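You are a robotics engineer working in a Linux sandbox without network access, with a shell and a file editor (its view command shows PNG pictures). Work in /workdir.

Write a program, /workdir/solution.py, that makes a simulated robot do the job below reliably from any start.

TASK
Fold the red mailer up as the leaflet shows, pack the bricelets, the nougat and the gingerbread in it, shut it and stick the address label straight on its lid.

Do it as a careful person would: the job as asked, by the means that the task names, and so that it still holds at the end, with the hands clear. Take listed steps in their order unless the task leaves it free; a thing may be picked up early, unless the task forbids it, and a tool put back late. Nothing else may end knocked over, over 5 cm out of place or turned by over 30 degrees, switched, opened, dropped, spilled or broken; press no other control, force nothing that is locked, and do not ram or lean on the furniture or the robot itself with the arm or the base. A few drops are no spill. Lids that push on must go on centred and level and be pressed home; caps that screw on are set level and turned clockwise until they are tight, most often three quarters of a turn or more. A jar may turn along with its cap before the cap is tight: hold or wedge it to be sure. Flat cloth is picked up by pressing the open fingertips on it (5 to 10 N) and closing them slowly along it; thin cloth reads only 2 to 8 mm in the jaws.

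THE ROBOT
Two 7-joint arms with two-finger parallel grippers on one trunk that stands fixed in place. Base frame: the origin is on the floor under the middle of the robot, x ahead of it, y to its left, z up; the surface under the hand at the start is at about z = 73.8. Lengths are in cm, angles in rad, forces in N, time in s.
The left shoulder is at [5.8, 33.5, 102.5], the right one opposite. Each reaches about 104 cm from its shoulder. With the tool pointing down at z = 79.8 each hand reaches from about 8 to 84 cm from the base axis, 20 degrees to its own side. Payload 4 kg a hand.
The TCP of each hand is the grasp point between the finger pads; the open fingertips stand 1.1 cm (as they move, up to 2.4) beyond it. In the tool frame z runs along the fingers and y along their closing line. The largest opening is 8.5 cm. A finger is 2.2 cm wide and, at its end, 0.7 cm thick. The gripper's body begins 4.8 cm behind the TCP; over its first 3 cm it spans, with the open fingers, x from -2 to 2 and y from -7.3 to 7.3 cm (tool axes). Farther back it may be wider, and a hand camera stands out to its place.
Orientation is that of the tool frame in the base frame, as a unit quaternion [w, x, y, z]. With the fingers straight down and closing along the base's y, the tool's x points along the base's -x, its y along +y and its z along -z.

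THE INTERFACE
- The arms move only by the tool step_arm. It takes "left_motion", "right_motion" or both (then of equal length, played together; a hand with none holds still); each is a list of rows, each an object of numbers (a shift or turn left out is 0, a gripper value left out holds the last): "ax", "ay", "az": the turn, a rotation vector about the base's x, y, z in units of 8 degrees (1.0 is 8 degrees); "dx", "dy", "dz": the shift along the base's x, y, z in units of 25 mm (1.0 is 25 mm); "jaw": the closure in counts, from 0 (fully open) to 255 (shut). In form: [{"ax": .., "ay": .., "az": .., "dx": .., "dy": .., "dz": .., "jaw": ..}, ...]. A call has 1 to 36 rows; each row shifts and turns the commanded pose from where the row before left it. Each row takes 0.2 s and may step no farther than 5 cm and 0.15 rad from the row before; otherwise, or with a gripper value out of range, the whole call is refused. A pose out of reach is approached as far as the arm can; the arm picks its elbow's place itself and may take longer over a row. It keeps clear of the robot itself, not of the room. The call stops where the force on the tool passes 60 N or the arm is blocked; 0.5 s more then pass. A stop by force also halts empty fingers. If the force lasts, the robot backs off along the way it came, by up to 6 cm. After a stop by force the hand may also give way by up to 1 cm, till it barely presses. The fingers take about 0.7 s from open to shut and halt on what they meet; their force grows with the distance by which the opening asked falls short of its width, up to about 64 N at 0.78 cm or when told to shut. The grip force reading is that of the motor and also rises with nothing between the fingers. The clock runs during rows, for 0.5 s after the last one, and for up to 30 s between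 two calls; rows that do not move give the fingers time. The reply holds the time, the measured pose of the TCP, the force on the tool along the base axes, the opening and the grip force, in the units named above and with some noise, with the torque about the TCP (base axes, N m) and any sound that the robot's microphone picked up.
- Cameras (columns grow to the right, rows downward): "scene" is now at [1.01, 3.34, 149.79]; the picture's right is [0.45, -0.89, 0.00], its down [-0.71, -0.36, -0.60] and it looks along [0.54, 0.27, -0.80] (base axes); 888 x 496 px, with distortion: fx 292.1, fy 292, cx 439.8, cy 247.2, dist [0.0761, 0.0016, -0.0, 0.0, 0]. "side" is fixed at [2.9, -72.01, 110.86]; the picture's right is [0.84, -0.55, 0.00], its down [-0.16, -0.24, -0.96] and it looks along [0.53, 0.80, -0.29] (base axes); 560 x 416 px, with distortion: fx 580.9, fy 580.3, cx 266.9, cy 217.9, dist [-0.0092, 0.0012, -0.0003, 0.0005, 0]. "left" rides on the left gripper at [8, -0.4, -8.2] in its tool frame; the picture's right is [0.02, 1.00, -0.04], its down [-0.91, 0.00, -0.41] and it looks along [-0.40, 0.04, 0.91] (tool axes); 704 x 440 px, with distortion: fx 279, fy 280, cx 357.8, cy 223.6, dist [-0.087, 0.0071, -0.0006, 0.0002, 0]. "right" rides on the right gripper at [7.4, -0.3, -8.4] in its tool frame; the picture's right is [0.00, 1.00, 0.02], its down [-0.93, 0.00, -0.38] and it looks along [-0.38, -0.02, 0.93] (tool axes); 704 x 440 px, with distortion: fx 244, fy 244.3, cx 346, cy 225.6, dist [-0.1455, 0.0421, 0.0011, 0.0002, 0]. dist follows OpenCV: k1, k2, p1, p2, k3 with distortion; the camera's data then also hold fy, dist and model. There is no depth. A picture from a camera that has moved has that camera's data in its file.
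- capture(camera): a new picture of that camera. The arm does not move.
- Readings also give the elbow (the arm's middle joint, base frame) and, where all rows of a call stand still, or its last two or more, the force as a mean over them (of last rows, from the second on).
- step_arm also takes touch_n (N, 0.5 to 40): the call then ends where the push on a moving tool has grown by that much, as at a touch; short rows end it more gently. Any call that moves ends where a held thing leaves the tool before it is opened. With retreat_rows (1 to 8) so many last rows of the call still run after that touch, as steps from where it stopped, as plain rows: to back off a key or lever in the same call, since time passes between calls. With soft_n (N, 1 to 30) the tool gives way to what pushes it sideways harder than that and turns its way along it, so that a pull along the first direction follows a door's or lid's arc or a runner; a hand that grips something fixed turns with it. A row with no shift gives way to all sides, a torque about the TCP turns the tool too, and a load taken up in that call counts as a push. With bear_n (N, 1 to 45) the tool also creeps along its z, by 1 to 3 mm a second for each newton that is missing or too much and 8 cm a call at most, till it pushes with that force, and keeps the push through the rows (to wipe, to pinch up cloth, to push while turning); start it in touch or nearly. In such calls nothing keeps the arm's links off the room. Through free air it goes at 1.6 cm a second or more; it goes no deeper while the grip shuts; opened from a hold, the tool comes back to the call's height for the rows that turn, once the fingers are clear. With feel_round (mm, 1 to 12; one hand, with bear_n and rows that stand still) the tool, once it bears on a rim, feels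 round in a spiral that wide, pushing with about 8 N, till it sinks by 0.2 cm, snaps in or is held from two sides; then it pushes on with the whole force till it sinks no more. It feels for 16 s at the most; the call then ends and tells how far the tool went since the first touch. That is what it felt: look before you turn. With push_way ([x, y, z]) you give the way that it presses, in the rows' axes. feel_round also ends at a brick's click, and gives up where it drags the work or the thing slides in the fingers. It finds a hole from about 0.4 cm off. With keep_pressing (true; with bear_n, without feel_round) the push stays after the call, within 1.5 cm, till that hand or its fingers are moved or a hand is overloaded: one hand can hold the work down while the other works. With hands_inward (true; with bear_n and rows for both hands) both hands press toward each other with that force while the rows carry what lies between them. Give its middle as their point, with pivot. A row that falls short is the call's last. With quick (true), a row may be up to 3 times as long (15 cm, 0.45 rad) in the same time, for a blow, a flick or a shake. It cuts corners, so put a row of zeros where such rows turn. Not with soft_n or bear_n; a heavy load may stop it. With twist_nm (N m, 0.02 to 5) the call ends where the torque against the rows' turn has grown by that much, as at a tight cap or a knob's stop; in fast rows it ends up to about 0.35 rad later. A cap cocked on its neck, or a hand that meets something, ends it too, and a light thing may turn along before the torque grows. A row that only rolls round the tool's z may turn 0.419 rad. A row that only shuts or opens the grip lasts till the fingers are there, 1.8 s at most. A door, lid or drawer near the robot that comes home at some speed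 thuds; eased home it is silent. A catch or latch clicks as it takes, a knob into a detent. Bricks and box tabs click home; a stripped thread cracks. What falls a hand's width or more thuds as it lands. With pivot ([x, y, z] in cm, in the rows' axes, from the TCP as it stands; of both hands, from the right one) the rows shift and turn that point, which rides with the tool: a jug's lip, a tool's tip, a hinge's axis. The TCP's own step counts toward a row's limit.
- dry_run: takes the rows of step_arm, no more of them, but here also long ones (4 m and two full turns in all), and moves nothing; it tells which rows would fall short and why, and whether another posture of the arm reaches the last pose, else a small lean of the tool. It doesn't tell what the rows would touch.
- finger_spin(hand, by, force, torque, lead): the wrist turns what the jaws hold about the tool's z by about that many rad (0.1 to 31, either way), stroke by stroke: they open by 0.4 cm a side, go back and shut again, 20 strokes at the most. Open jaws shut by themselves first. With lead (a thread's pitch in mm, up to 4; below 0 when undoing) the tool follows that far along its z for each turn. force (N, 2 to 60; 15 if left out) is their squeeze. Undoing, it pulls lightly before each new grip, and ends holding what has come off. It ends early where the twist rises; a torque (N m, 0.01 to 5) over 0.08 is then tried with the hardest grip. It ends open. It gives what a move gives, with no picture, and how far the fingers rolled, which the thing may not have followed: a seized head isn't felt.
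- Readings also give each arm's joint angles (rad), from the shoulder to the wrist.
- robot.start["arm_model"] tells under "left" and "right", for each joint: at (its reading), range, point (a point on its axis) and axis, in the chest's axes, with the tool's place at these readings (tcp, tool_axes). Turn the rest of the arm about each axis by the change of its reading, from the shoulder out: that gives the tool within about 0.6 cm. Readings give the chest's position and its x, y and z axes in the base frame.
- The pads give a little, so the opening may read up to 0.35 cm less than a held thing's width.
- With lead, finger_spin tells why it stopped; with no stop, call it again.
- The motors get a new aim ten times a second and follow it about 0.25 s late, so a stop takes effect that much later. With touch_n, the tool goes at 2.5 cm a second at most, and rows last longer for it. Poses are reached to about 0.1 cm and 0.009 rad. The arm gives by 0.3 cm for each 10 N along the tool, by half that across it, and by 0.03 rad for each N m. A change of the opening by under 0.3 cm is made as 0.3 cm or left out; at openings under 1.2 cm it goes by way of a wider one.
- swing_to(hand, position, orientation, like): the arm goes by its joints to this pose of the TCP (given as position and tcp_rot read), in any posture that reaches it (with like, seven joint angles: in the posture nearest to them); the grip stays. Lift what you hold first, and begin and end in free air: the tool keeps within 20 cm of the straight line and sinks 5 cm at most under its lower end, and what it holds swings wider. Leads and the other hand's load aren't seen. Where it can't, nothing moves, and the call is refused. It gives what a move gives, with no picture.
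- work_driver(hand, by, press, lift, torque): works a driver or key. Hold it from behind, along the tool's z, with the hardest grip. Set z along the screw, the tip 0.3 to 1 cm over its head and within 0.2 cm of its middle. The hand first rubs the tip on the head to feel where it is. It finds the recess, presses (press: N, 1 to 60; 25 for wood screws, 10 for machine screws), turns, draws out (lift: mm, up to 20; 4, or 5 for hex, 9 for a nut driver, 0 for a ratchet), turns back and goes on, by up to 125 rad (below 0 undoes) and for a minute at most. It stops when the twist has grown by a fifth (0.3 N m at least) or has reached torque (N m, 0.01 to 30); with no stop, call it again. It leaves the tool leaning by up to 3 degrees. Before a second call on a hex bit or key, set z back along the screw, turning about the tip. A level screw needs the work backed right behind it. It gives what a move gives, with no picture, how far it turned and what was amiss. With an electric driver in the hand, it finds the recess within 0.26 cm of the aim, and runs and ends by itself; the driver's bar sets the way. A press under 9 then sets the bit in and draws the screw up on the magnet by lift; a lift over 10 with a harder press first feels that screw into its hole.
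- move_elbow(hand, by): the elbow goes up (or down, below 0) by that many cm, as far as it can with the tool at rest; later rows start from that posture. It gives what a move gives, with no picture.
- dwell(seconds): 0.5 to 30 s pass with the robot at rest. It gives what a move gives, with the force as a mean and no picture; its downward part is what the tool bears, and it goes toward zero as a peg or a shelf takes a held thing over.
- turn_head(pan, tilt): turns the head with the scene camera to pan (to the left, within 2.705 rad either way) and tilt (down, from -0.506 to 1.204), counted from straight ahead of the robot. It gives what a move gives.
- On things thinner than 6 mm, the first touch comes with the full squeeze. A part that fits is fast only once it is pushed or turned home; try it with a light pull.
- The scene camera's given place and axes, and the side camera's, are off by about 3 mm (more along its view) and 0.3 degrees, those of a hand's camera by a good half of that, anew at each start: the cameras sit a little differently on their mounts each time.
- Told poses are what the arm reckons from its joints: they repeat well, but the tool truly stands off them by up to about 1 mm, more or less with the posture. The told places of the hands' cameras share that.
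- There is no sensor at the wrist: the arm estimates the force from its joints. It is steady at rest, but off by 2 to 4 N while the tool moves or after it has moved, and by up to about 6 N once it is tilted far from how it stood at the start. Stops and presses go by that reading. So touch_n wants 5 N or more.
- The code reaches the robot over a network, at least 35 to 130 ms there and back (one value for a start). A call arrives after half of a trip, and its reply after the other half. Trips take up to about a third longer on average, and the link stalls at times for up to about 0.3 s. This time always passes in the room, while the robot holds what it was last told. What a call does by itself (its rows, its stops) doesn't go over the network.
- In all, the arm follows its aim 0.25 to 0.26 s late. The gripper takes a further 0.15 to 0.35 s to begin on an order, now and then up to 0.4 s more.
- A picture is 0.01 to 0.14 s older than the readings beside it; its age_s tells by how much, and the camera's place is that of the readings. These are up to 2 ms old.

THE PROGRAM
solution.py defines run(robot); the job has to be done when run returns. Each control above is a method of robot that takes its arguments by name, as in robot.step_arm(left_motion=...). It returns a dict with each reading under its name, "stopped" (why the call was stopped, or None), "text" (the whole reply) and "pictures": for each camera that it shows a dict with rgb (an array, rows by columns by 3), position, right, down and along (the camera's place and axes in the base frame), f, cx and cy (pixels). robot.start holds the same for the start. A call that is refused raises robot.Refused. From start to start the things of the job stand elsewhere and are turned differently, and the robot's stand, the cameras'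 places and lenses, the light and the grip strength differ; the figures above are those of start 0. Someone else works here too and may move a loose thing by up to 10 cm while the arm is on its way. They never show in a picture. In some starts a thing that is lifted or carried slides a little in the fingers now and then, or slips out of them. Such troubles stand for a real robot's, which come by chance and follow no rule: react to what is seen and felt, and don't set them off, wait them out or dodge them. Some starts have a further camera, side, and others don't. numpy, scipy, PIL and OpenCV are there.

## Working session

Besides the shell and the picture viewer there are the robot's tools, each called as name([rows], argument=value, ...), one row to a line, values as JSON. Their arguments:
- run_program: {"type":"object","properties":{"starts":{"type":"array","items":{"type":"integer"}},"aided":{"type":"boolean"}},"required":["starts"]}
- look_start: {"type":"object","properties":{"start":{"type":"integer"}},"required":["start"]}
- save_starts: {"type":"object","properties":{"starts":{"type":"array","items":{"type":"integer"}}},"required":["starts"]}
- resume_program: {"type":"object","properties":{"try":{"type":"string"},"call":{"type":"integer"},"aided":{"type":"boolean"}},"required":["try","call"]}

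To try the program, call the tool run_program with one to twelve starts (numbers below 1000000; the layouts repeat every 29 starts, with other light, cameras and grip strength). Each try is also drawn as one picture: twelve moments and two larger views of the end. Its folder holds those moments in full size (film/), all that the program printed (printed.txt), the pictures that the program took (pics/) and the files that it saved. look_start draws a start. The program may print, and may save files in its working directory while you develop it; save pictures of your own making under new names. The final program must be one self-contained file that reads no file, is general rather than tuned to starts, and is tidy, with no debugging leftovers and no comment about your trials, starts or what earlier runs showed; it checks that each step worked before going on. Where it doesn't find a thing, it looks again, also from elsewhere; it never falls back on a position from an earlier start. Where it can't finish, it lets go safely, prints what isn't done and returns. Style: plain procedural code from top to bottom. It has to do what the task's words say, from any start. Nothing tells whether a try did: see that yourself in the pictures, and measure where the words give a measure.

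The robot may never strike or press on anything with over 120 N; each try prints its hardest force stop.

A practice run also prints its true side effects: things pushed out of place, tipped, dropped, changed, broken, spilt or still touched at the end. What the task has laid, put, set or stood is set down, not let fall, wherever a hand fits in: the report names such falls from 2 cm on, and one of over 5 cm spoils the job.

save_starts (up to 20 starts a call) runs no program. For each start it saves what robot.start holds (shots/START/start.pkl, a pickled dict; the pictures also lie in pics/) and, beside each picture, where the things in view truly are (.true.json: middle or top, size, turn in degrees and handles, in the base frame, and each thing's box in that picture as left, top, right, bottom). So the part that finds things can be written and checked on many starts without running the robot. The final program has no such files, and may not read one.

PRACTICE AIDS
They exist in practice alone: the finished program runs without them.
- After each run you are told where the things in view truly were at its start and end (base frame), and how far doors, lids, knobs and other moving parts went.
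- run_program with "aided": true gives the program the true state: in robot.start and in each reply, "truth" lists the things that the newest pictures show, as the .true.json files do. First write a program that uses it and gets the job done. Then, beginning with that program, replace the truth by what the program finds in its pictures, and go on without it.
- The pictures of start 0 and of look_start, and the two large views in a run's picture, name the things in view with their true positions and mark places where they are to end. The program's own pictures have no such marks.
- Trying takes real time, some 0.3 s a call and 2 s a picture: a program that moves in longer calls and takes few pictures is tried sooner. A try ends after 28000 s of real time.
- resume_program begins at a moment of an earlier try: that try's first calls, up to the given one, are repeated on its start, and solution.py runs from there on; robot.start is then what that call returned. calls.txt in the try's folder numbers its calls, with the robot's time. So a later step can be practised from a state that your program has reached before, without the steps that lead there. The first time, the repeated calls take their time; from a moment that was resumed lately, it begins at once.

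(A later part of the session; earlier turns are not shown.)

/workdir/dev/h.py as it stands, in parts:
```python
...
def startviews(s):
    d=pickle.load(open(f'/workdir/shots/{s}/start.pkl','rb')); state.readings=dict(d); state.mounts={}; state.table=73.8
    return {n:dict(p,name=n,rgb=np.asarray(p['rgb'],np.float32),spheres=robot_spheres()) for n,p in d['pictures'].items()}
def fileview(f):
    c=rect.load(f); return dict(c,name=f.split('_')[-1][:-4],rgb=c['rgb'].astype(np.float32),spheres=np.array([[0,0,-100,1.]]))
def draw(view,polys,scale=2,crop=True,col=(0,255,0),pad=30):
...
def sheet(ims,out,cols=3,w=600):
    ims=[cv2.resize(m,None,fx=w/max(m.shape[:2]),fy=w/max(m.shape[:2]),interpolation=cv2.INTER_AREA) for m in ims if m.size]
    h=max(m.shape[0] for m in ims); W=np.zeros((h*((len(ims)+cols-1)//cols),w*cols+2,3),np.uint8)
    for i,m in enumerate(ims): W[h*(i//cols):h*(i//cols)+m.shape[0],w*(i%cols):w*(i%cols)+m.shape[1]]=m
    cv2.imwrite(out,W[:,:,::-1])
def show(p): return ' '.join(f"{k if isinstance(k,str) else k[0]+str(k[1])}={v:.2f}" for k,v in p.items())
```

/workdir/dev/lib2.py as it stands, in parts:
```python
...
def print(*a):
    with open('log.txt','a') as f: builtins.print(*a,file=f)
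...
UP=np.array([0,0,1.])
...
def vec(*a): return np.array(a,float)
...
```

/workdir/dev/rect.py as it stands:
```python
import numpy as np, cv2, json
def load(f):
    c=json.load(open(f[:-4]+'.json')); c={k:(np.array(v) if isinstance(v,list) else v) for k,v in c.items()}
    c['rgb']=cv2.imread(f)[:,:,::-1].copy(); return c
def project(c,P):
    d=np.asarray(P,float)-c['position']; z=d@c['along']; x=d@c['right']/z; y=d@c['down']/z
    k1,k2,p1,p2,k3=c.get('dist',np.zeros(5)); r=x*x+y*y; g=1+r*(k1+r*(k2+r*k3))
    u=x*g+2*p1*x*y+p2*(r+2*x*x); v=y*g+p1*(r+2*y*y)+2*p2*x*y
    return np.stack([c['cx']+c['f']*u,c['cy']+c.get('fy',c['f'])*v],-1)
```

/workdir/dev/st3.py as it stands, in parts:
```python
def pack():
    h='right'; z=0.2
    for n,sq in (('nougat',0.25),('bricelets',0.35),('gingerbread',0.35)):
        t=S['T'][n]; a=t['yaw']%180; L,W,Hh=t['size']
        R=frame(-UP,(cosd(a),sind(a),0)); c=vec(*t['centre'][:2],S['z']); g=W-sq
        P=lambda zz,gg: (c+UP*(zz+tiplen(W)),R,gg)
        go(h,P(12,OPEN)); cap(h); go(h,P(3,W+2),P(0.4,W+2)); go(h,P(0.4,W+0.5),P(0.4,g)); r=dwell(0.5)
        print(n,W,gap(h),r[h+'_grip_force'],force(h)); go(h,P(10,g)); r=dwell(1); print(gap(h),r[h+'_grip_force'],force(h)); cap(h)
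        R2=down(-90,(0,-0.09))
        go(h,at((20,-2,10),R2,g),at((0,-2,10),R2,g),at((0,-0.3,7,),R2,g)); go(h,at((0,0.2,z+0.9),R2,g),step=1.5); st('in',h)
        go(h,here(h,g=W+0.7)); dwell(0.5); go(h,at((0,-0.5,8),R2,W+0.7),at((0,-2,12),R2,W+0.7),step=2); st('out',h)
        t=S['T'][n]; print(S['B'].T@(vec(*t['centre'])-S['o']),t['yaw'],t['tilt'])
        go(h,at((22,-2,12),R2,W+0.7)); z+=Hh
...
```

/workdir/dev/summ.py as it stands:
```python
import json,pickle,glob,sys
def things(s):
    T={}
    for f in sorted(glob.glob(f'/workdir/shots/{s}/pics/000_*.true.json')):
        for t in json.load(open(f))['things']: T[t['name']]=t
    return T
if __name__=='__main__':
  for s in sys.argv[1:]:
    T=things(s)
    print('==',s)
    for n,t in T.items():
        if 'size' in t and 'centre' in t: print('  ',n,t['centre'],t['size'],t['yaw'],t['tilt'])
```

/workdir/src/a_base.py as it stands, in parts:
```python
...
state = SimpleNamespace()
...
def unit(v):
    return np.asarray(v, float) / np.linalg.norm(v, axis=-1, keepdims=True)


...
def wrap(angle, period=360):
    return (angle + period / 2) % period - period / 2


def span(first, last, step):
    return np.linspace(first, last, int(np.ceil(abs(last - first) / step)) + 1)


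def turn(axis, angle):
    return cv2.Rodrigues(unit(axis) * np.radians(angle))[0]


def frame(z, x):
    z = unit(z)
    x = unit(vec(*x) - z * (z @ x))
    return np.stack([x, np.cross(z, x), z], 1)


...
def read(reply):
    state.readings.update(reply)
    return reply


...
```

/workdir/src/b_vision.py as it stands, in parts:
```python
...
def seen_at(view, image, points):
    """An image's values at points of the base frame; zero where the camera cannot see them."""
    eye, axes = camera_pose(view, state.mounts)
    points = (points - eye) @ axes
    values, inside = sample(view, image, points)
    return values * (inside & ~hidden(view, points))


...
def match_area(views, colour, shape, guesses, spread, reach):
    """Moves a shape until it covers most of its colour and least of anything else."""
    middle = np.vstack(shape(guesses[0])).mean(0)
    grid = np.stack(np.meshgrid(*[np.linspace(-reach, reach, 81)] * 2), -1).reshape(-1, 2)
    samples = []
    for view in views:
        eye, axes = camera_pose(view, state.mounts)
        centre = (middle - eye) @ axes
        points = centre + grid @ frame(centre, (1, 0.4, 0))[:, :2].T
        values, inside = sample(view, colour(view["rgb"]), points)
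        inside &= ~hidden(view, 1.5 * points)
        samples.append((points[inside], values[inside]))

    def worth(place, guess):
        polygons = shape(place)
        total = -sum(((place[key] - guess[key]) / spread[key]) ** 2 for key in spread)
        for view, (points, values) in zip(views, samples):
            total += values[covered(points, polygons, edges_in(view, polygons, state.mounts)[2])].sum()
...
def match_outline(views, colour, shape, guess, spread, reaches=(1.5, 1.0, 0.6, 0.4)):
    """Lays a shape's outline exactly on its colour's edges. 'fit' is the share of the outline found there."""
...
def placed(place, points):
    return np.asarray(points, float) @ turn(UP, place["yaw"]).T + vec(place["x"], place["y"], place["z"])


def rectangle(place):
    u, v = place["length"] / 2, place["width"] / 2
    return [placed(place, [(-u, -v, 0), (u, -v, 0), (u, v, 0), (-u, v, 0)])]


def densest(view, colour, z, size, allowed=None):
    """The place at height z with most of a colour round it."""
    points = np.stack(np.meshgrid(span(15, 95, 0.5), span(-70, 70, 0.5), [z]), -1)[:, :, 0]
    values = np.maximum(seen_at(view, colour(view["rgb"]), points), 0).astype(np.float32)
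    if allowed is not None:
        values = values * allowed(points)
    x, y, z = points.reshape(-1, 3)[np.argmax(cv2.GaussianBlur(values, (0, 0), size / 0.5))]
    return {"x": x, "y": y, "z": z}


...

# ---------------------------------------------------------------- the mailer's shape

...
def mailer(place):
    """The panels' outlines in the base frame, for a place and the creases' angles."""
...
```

```bash
cd /workdir
grep -n 'wing = ' src/b_vision.py; cat > /tmp/t.py <<'E'
exec(open('/workdir/dev/h.py').read())
V=startviews(5); t=things(5)['red mailer']
p=dict(x=t['centre'][0],y=t['centre'][1],z=73.45,yaw=t['yaw']); sp=dict(x=3,y=3,yaw=10)
for n,k in (('scene',1),('left',0.6),('right',0.6)):
    for i in range(6): sp[n,i]=0.3*k*(2.5 if i==2 else 1); p[n,i]=0
state.mounts={k:v for k,v in match_outline([V[n] for n in('scene','left','right')],red,mailer,p,sp).items() if isinstance(k,tuple)}
def side(s): return {('outer',s):90,('top',s):82,('inner',s):98,('front ear',s):90,('back ear',s):90}
base=dict(x=53,y=2.5,z=73.45,yaw=-86)
pos=dict(x=1.5,y=1.5,yaw=4)
W={('wing',1):90,('wing',-1):90}
cases=[('026_start5/pics/043_scene',dict(front=90,back=70,lid=0,tuck=0),dict(back=12,lid=5,tuck=3)),
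('026_start5/pics/098_scene',{**side(-1),'front':90,'back':80,'lid':0},dict(back=5,lid=5)),
('029_start5/pics/127_scene',{**side(-1),'front':90,'back':80,'lid':0},dict(back=5,lid=5)),
('031_start5/pics/165_scene',{**side(-1),**side(1),'front':83,'back':84,'lid':0},dict(back=2,lid=8)),
('031_start5/pics/235_scene',{**side(-1),**side(1),**W,'front':83,'back':84,'lid':0},{'back':2,'lid':8,('wing',1):20,('wing',-1):20}),
('033_start5/pics/253_scene',{**side(-1),**side(1),**W,'front':83,'back':84,'lid':0,'tuck':40},{'back':2,'lid':8,'tuck':20,('wing',1):20,('wing',-1):20}),
('033_start5/pics/276_scene',{**side(-1),**side(1),**W,'front':83,'back':90,'lid':80,'tuck':90},{'lid':15}),
('033_start5/pics/277_left',{**side(-1),**side(1),**W,'front':83,'back':90,'lid':80,'tuck':90},{'lid':15}),
('031_start5/pics/164_right',{**side(-1),**side(1),'front':90,'back':84,'lid':0},dict(back=2,lid=8)),
]
ims=[]
for f,g,sp in cases:
    v=fileview('runs/'+f+'.png'); t0=time.time()
    a=match_area([v],red,mailer,[{**base,**g}],{**pos,**sp},32)
    b=match_outline([v],red,mailer,a,{**pos,**sp})
    print(f,show({k:a[k] for k in {**pos,**sp}}),'|',show({k:b[k] for k in {**pos,**sp,'fit':0}}),round(time.time()-t0,1))
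    ims.append(draw(v,mailer(b),3,pad=15))
sheet(ims,'v/t.png')
E
python3 /tmp/t.py
```

```text
217:    wing = [(8.5, 13.3), (10.3, 13.65), (12.55, 15.15), (14.8, 18), (14.8, 21.7), (8.5, 24.1)]
026_start5/pics/043_scene x=40.25 y=5.12 yaw=-83.00 back=64.00 lid=-1.90 tuck=0.00 | x=40.32 y=5.12 yaw=-82.87 back=62.42 lid=-0.07 tuck=0.74 fit=0.86 0.1
026_start5/pics/098_scene x=52.25 y=3.62 yaw=-89.52 back=86.25 lid=1.90 | x=51.95 y=3.58 yaw=-89.26 back=84.92 lid=2.33 fit=0.67 0.1
029_start5/pics/127_scene x=51.88 y=3.43 yaw=-88.52 back=83.75 lid=1.90 | x=51.98 y=3.60 yaw=-89.20 back=82.94 lid=2.89 fit=0.65 0.1
031_start5/pics/165_scene x=52.05 y=4.00 yaw=-90.00 back=87.00 lid=0.96 | x=52.04 y=3.97 yaw=-90.01 back=86.63 lid=0.28 fit=0.51 0.1
031_start5/pics/235_scene x=53.00 y=4.00 yaw=-92.00 back=86.26 lid=0.00 wing1=92.60 wing-1=100.00 | x=53.01 y=4.02 yaw=-91.96 back=85.58 lid=0.38 wing1=93.55 wing-1=99.46 fit=0.94 0.1
033_start5/pics/253_scene x=53.00 y=4.00 yaw=-91.00 back=88.00 lid=0.96 tuck=40.00 wing1=92.60 wing-1=102.60 | x=53.07 y=4.11 yaw=-91.88 back=86.75 lid=-6.06 tuck=55.50 wing1=92.34 wing-1=101.09 fit=0.90 0.1
033_start5/pics/276_scene x=52.82 y=4.00 yaw=-91.48 lid=80.00 | x=52.97 y=4.06 yaw=-91.33 lid=80.00 fit=0.95 0.1
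033_start5/pics/277_left x=53.00 y=4.00 yaw=-91.00 lid=85.70 | x=52.89 y=4.13 yaw=-91.37 lid=84.59 fit=0.90 0.1
031_start5/pics/164_right x=52.25 y=4.18 yaw=-90.00 back=83.98 lid=-5.28 | x=52.10 y=4.09 yaw=-89.81 back=85.75 lid=0.11 fit=0.71 0.1
```

View /workdir/v/t.png

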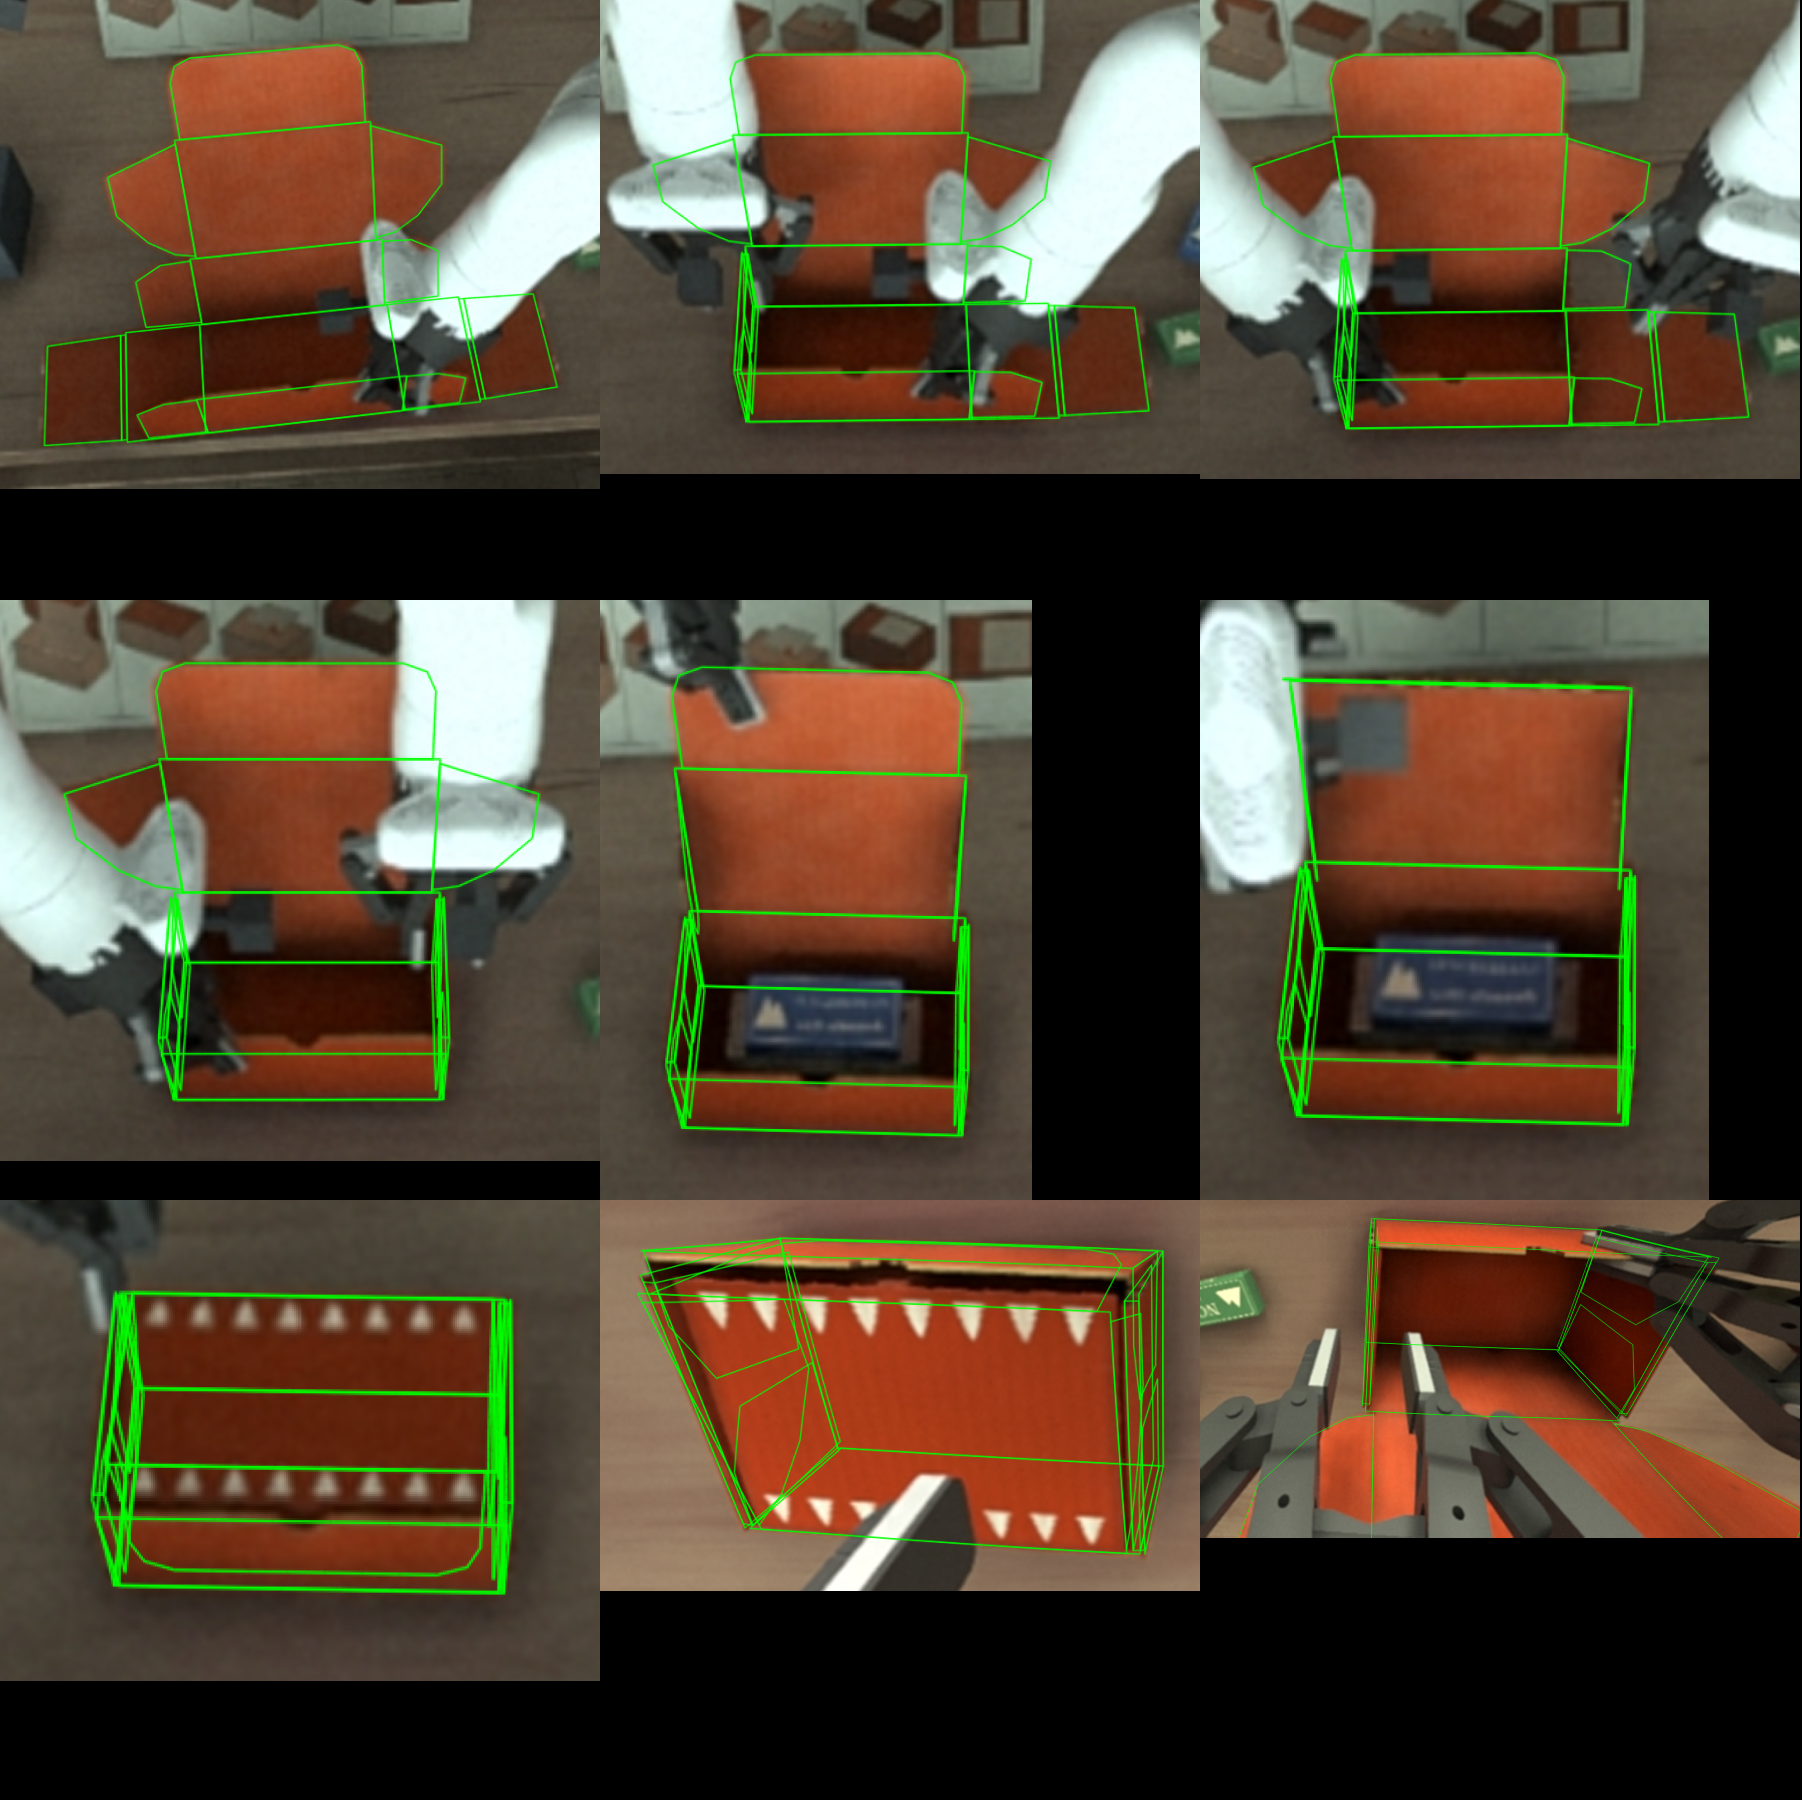

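```bash
cd /workdir && cat > /tmp/t.py <<'E'
exec(open('/workdir/dev/h.py').read())
def top(view,place,a,b,k):
    U,W=np.meshgrid(np.arange(-a,a,1/k),np.arange(b,-b,-1/k)); P=placed(place,np.stack([U,W,U*0],-1))
    return np.stack([seen_at(view,view['rgb'][...,i].copy(),P) for i in range(3)],-1).astype(np.uint8)
EDGE={0:(26.3,4),1:(36,3.5),2:(35.5,6),3:(28.5,3.8),4:(25,-5.3),5:(32.5,4.3),6:(44.3,-4.5),7:(37.5,3.5),8:(27.5,3.7),9:(42,-6),10:(45,3.7),11:(27.5,4.2)}
ims=[];ed=[]
for s in range(12):
    V=startviews(s); T=things(s); t=T['address label']
    p=dict(x=t['centre'][0],y=t['centre'][1],z=t['centre'][2],yaw=t['yaw'])
    if s in (0,3,6,7,9,11): ims+=[top(V[n],p,12,12,10) for n in('scene','left')]
    ed.append(top(V['scene'],dict(x=EDGE[s][0],y=0,z=t['centre'][2]-7.5,yaw=EDGE[s][1]-90),60,10,6))
A=np.vstack([np.hstack(ims[:6]),np.hstack(ims[6:])]); B=np.hstack([np.vstack(ed[:6]),np.vstack(ed[6:])])
cv2.imwrite('v/t.png',np.vstack([A,B])[:,:,::-1])
E
python3 /tmp/t.py
```

```text
(no output)
```

View /workdir/v/t.png

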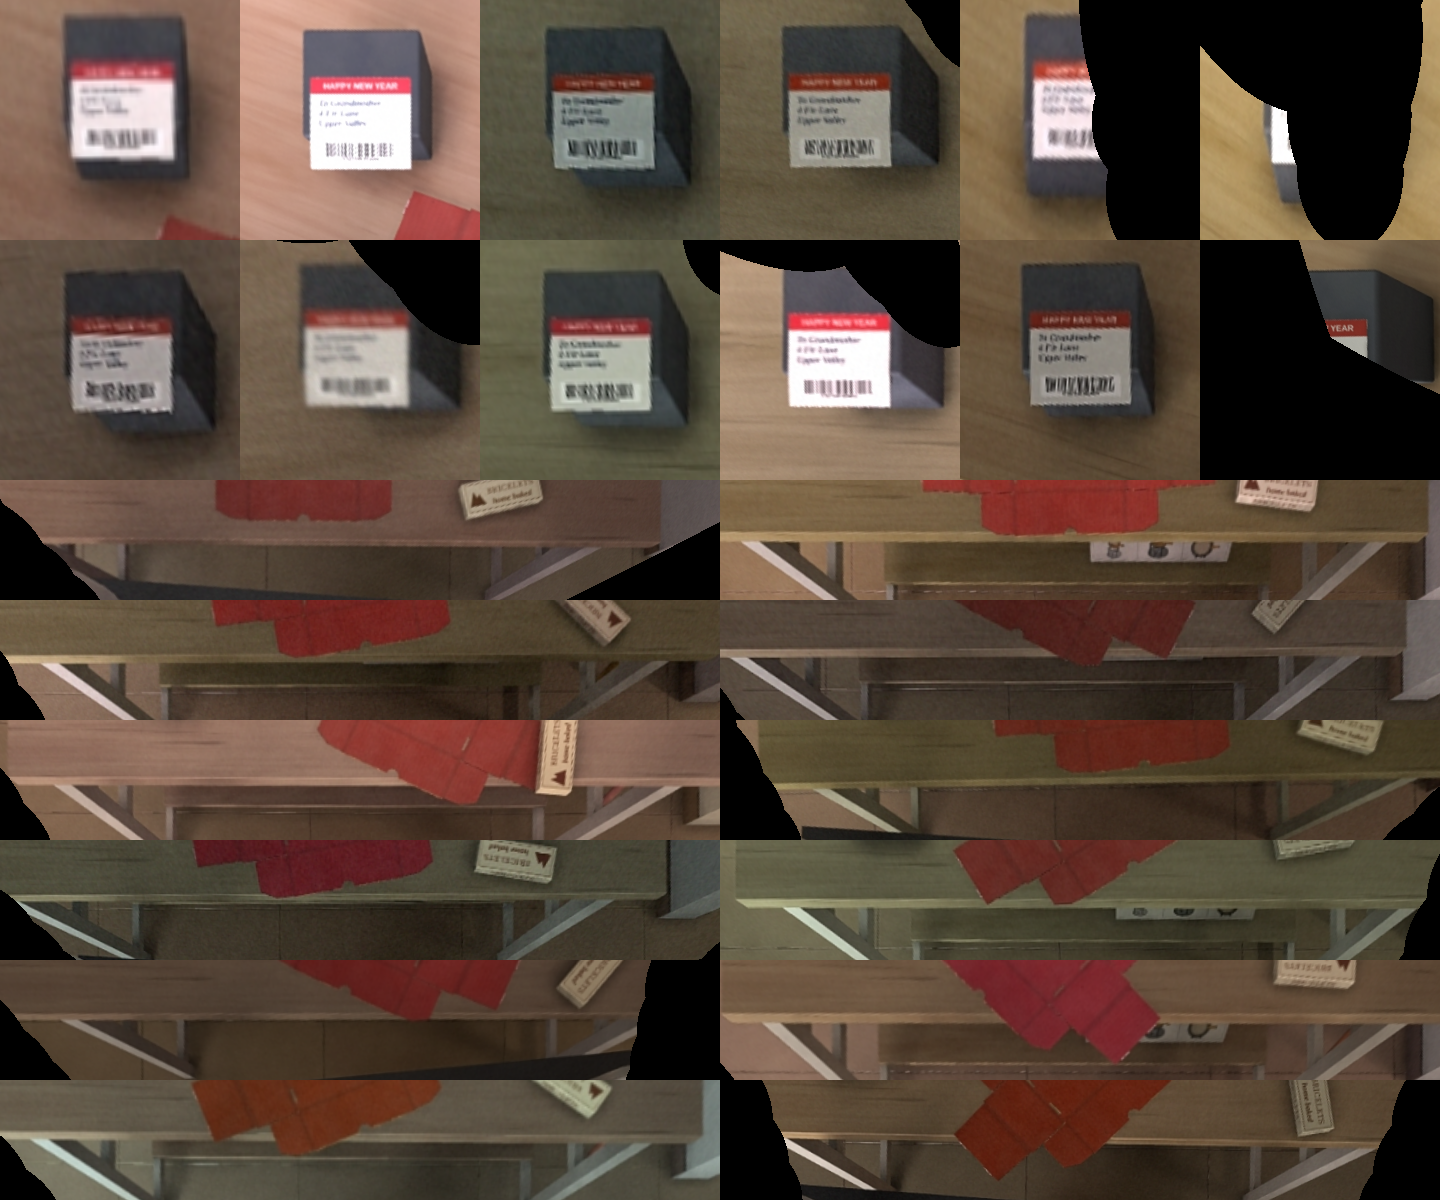

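```bash
cd /workdir && python3 - <<'E'
s=open('src/b_vision.py').read()
s=s.replace('colour(view["rgb"])','colour(view)')
a=s.index('def densest'); b=s.index('# ---------------------------------------------------------------- the mailer')
s=s[:a]+'''def level(z):
    """A half-centimetre grid of points over the table, at height z."""
    return np.stack(np.meshgrid(span(15, 95, 0.5), span(-70, 70, 0.5), [z]), -1)[:, :, 0]


def densest(points, values, size):
    """The point of such a grid with the highest values round it."""
    x, y, z = points.reshape(-1, 3)[np.argmax(cv2.GaussianBlur(values.astype(np.float32), (0, 0), 2 * size))]
    return {"x": x, "y": y, "z": z}


def ratio(a, b, middle, width):
    """From -1 to 1 as a / b passes the middle value."""
    return np.clip(np.log((a + 3) / (b + 3) / middle) / width, -1, 1)


def channels(view):
    return cv2.split(cv2.GaussianBlur(view["rgb"], (0, 0), 0.6))


def red(view):
    r, g, _ = channels(view)
    return ratio(r, g, 1.66, 0.25)


def green(view):
    r, g, b = channels(view)
    return np.minimum(ratio(g, r, 1.1, 0.15), ratio(g, b, 1.0, 0.1))


def blue(view):
    r, g, b = channels(view)
    return np.minimum(ratio(b, r, 1.2, 0.3), ratio(b, g, 1.02, 0.15))


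def pale_at(place):
    """The colour of a pale rectangle: nearer in brightness to its inside than to what lies round it."""
    def pale(view):
        _, g, b = channels(view)
        corners = rectangle(place)[0]
        rim = np.vstack([np.linspace(a, b, 20) for a, b in zip(corners, np.roll(corners, 1, 0))]) - corners.mean(0)
        inner = seen_at(view, g + b, corners.mean(0) + 0.7 * rim)
        outer = seen_at(view, g + b, corners.mean(0) + rim + 3 * unit(rim))
        inner, outer = np.percentile(inner, 80) + 1, np.percentile(outer, 80) + 1
        return ratio(g + b, max(inner, 1.2 * outer) + outer, 0.5, 0.12)
    return pale


'''+s[b:]
open('src/b_vision.py','w').write(s)
E
cat > src/c_find.py <<'E'
# ---------------------------------------------------------------- finding things

CARTONS = {"nougat": (11.5, 4.0), "bricelets": (12.5, 5.2), "gingerbread": (10.0, 5.5)}
CARTON_HEIGHT = 1.6
FEEDER_HEIGHT = 7.5
BAND = 1.7


def local(place, points):
    """Base-frame points in a place's own frame."""
    return (np.asarray(points) - placed(place, (0, 0, 0))) @ turn(UP, place["yaw"])


def on_table(points):
    """Whether points lie over the table's free part, in front of the leaflet."""
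    points = local(state.edge, points)
    return (abs(points[..., 0]) < 54) & (points[..., 1] > 0) & (points[..., 1] < 44 + 6 * (abs(points[..., 0]) > 28))


def paleness(view, points):
    """How much brighter than the table round it each grid point is."""
    _, g, b = channels(view)
    bright = seen_at(view, (g + b) / 2, points)
    usable = on_table(points) & (bright > 0) & (seen_at(view, red(view), points) < -0.5)
    weight = usable.astype(np.float32)
    for _ in range(3):
        table = cv2.GaussianBlur(bright * weight, (0, 0), 16) / (cv2.GaussianBlur(weight, (0, 0), 16) + 1e-6) + 1
        weight = (usable & (abs(bright / table - 1) < 0.2)).astype(np.float32)
    return np.where(usable, bright / table - 1, 0)


def find_blank(view):
    points = level(state.table)
    spot = densest(points, np.maximum(seen_at(view, red(view), points), 0), 9)
    guesses = [{**spot, "x": spot["x"] + 5 * sin(yaw), "y": spot["y"] - 5 * cos(yaw), "yaw": yaw} for yaw in range(-270, 90, 15)]
    spread = {"x": 3, "y": 3, "yaw": 10}
    return match_outline([view], red, mailer, match_area([view], red, mailer, guesses, spread, 40), spread)


def find_edge(view, blank):
    """The table's front edge: the first long line before the mailer where the picture turns darker."""
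    depths = span(8, 30, 0.25)
    grid = np.stack(np.meshgrid(-depths, span(-50, 50, 1), [0]), -1)[:, :, 0][..., [1, 0, 2]]
    image = sum(channels(view)) * (red(view) < -0.3)
    yaws = span(-105, -75, 0.5)
    falls = []
    for yaw in yaws:
        bright = seen_at(view, image, placed({**blank, "yaw": yaw}, grid))
        seen = (bright[:, :-3] > 0) & (bright[:, 3:] > 0)
        falls.append((ratio(bright[:, :-3], bright[:, 3:], 1, 0.2) * seen).sum(0) / (seen.sum(0) + 10))
    falls = np.array(falls)
    first = np.argmax(falls.max(0) > 0.6 * falls.max())
    best, depth = np.unravel_index(np.argmax(falls[:, first:first + 8]), falls[:, first:first + 8].shape)
    x, y, z = placed({**blank, "yaw": yaws[best]}, (0, 0.6 - depths[first + depth], 0))
    return {"x": x, "y": y, "z": z, "yaw": yaws[best], "fit": falls.max()}


def spot_carton(name, view):
    """A carton's rough place from one picture."""
    points = level(state.table + CARTON_HEIGHT)
    length, width = CARTONS[name]
    colour = {"nougat": green, "gingerbread": blue}.get(name)
    values = seen_at(view, colour(view), points) if colour else 3 * paleness(view, points)
    apart = np.linalg.norm(local(state.label, points)[..., :2] - (0, 3), axis=-1) > 16
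    guess = {**densest(points, np.clip(values, 0, 1) * on_table(points) * apart, 2.5), "length": length, "width": width}
    colour = colour or pale_at({**guess, "yaw": 0, "length": 6, "width": 6})
    guesses = [{**guess, "yaw": yaw} for yaw in range(0, 180, 15)]
    return measure_carton(name, view, match_area([view], colour, rectangle, guesses, {"x": 2, "y": 2, "yaw": 10}, 12))


def measure_carton(name, view, guess):
    colour = {"nougat": green, "gingerbread": blue}.get(name) or pale_at(guess)
    return match_outline([view], colour, rectangle, guess, {"x": 1, "y": 1, "yaw": 10, "length": 0.8, "width": 0.4})


def spot_label(view):
    """The label's white part, found by its pattern with the dark feeder behind it."""
    points = level(state.table + FEEDER_HEIGHT)
    pale = np.clip(paleness(view, points), -0.5, 0.5).astype(np.float32)
    offsets = np.stack(np.meshgrid(span(-12, 12, 0.5), span(-12, 12, 0.5), [0]), -1)[:, :, 0]
    results = []
    for yaw in range(-180, 1, 6):
        u, v, _ = np.moveaxis(offsets @ turn(UP, yaw), -1, 0)
        pattern = 1.0 * ((abs(u) < 5) & (abs(v) < 3.7)) - ((abs(u) < 5.5) & (v > 4) & (v < 10))
        scores = cv2.filter2D(pale, -1, pattern)
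        results.append((scores.max(), yaw, *points.reshape(-1, 3)[np.argmax(scores)]))
    _, yaw, x, y, z = max(results)
    return measure_label([view], {"x": x, "y": y, "z": z, "yaw": yaw, "length": 10, "width": 9.1 - BAND})


def measure_label(views, guess):
    spread = {"x": 2, "y": 2, "yaw": 20}
    place = match_area(views, pale_at(guess), rectangle, [guess], spread, 12)
    return match_outline(views, pale_at(place), rectangle, place, {**spread, "z": 0.05, "length": 0.2, "width": 0.2})


E
cat > /tmp/t.py <<'E'
exec(open('/workdir/dev/h.py').read())
EDGE={0:(26.3,4),1:(36,3.5),2:(35.5,6),3:(28.5,3.8),4:(25,-5.3),5:(32.5,4.3),6:(44.3,-4.5),7:(37.5,3.5),8:(27.5,3.7),9:(42,-6),10:(45,3.7),11:(27.5,4.2)}
for s in range(12):
    V=startviews(s); T=things(s); t=T['red mailer']; t0=time.time()
    p=find_blank(V['scene']); state.table=p['z']=t['foot_top_z'][0]; sp=dict(x=3,y=3,yaw=10)
    for n,k in (('scene',1),('left',0.6),('right',0.6)):
        for i in range(6): sp[n,i]=0.3*k*(2.5 if i==2 else 1); p[n,i]=0
    p=match_outline([V[n] for n in('scene','left','right')],red,mailer,p,sp); state.mounts={k:v for k,v in p.items() if isinstance(k,tuple)}
    e=state.edge=find_edge(V['scene'],p); l=state.label=spot_label(V['scene']); tl=T['address label']
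    print(s,'edge',vec(e['x']+e['y']*np.tan(np.radians(e['yaw']+90))-EDGE[s][0],e['yaw']+90-EDGE[s][1],e['fit'],local(e,t['centre'])[1]),'label',placed(l,(0,BAND/2,0))-tl['centre'],vec(l['yaw']-tl['yaw'],l['length'],l['width'],l['fit']),local(e,tl['centre'])[:2].round())
    for n in CARTONS:
        o=[]
        for cam in ('scene','right'):
            c=spot_carton(n,V[cam]); t=T[n]; o.append(vec(c['x']-t['centre'][0],c['y']-t['centre'][1],wrap(c['yaw']-t['yaw'],180),c['length']-t['size'][0],c['width']-t['size'][1],c['fit']).round(1))
        print('    ',n[:4],*o,local(e,t['centre'])[:2].round())
print(time.time()-t0)
E
python3 /tmp/t.py
```

```text
0 edge [-0.07  0.    0.81 15.77] label [-0.07 -0.07  0.  ] [ 0.22 10.    7.5   1.  ] [-29.  25.]
     noug [-0.5  0.2 -0.2 -0.2  0.6  1. ] [-0.1  0.1  0.1 -0.1  0.2  1. ] [37. 19.]
     bric [-0.2  0.   0.5  0.1  0.2  1. ] [ 0.  -0.   0.4 -0.1 -0.1  1. ] [32.  7.]
     ging [-0.6  0.3  0.1  0.   0.8  1. ] [-0.2  0.   0.5 -0.1  0.2  1. ] [33. 30.]
1 edge [ 1.02  1.    0.63 13.97] label [-0.23 -0.26 -0.  ] [0.05 9.96 7.4  1.  ] [-32.  22.]
     noug [-0.8  0.8 -0.1 -0.1  0.2  0.9] [-0.2  0.1 -0.2  0.4  0.4  1. ] [32. 17.]
     bric [ 0.1  0.3  0.5 -0.1  0.   1. ] [ 0.1  0.   0.7 -0.1  0.   1. ] [39.  7.]
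     ging [-0.9  0.5 -0.   0.8  0.2  1. ] [-0.5  0.1  0.1  0.8  0.2  1. ] [29. 31.]
2 edge [ 0.12  0.    0.73 12.44] label [-0.04 -0.28 -0.  ] [0.24 9.93 7.39 1.  ] [-43.  15.]
     noug [-0.6  0.3  0.7  0.4  0.4  0.9] [-0.3 -0.1  0.4 -0.1  0.4  1. ] [27. 20.]
     bric [-0.2 -0.1  0.3  0.6 -0.1  0.9] [ 0.1 -0.1  0.1 -0.1 -0.3  1. ] [21.  4.]
     ging [-0.8  0.5  0.1 -0.3  0.4  1. ] [-0.7  0.1  0.  -0.3  0.1  0.9] [30. 30.]
3 edge [ 1.16  0.7   0.87 14.14] label [-0.06 -0.23 -0.1 ] [0.36 9.95 7.42 1.  ] [-38.  23.]
     noug [-0.6  0.4  0.5  0.3  1.2  1. ] [-0.2  0.1  0.4 -0.1  0.4  1. ] [33. 22.]
     bric [-0.3  0.1 -0.3 -0.1  0.4  1. ] [-0.   0.1 -0.1 -0.1 -0.1  1. ] [29.  5.]
     ging [-0.6  0.2  0.3  0.7  0.7  0.9] [-0.3 -0.2  0.2 -0.1  0.4  1. ] [25. 31.]
4 edge [ 1.73  0.3   0.9  15.12] label [-0.19 -0.37 -0.  ] [-0.32  9.96  7.43  1.  ] [-35.  23.]
     noug [-0.6  0.4  0.8  0.   0.2  1. ] [-0.1  0.1  0.4 -0.2 -0.1  1. ] [31. 16.]
     bric [-0.3  0.3  0.3  0.2 -0.1  1. ] [  9.5   3.8 -38.6  -0.8  -1.1   0.8] [35.  7.]
     ging [-0.8  0.4  0.2  0.5 -0.2  1. ] [-0.3 -0.   0.4 -0.2 -0.1  1. ] [30. 27.]
5 edge [ 0.93 -0.3   0.9  12.83] label [ 0.02  0.15 -0.1 ] [ 0.42 10.06  7.5   1.  ] [-33.  21.]
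     noug [-0.5  0.   0.5  0.9  1.2  0.9] [-0.3 -0.  -0.4 -0.1  0.4  1. ] [34. 19.]
     bric [-0.4  0.  -0.  -0.   0.8  1. ] [-0.   0.2 -0.1 -0.1 -0.   1. ] [39.  9.]
     ging [-0.7  0.2  0.3  0.1  1.1  1. ] [-0.5  0.2  0.4 -0.1  0.4  1. ] [37. 28.]
6 edge [ 0.44  0.    0.64 13.12] label [-21.84 -65.32   0.  ] [-57.2   10.04   7.39   0.27] [-35.  20.]
     noug [-43.  -33.3 -71.    0.5   0.2   0. ] [-43.  -33.3 -71.    0.5   0.2   0. ] [38. 16.]
     bric [24.3 71.1 82.9 -0.   0.   0.2] [23.5 79.1 40.8 -0.6  0.4  0.8] [34.  7.]
     ging [-1.5  0.6  0.2 -0.   0.2  0.9] [-0.8  0.3 -0.3  0.7 -0.   1. ] [37. 32.]
7 edge [ 1.79  0.    0.79 14.32] label [ 0.01 -0.11  0.  ] [-0.22  9.97  7.47  1.  ] [-34.  25.]
     noug [-0.5  0.3  0.3  0.   0.6  1. ] [-0.3  0.   0.7 -0.2  0.4  1. ] [34. 20.]
     bric [-0.3  0.2 -0.1  0.8 -0.1  1. ] [ 0.1  0.1 -0.1  0.2 -0.1  1. ] [39.  9.]
     ging [-0.6  0.2  0.5  0.4  0.8  1. ] [-0.5 -0.   0.4 -0.2  0.5  1. ] [31. 29.]
8 edge [-0.04  0.8   0.9  14.44] label [ 0.12 -0.1   0.  ] [0.12 9.98 7.46 1.  ] [-39.  15.]
     noug [-0.7  0.5  0.   0.4  0.5  1. ] [-0.3  0.  -0.3  0.   0.2  1. ] [35. 15.]
     bric [-0.5  0.2  0.1 -0.   0.5  1. ] [-0.2  0.  -0.3 -0.  -0.   1. ] [33.  7.]
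     ging [-0.8  0.4 -0.   0.5  0.1  1. ] [-0.4 -0.2 -0.2 -0.1  0.4  1. ] [31. 28.]
9 edge [-0.2  -0.5   0.76 16.94] label [-0.11  0.19  0.  ] [-0.51 10.01  7.47  1.  ] [-34.  12.]
     noug [-0.5  0.2  0.3  0.4  1.2  1. ] [-0.1 -0.1  0.5  0.3  0.3  1. ] [37. 22.]
     bric [-0.2 -0.1  0.1  0.1  0.1  0.9] [-0.1 -0.   0.2  0.  -0.   1. ] [37. 11.]
     ging [-0.7  0.3  0.6  0.9  0.6  0.9] [-0.5 -0.3  0.1  0.   0.6  1. ] [30. 29.]
10 edge [-0.5  -0.2   0.71 12.69] label [ 0.52 -2.61  0.  ] [-90.04  10.     7.44   0.48] [-29.  15.]
     noug [-0.7  0.4 -0.  -0.1  0.6  1. ] [-0.5  0.2 -0.4 -0.4  0.3  1. ] [40. 17.]
     bric [-0.5  0.2 -0.3 -0.   0.7  0.9] [-0.3  0.2 -0.5 -0.1  0.2  1. ] [46.  8.]
     ging [-1.   0.4  0.7  0.3  0.3  0.9] [-1.   0.2  0.3 -0.2  0.3  1. ] [44. 30.]
11 edge [ 0.68 -0.7   0.9  12.64] label [-0.17 -0.54 -0.  ] [0.82 9.92 7.45 1.  ] [-37.  12.]
     noug [-0.6  0.4  0.1  0.2  0.5  0.9] [-0.1 -0.1  0.  -0.1 -0.1  1. ] [34. 17.]
     bric [-0.3  0.1  0.3  0.2  0.1  0.9] [-0.1  0.  -0.3  0.  -0.   1. ] [38.  7.]
     ging [-0.7  0.3  0.1  0.5 -0.2  1. ] [-0.3 -0.3  0.3 -0.1  0.   1. ] [31. 28.]
1.033599853515625
```

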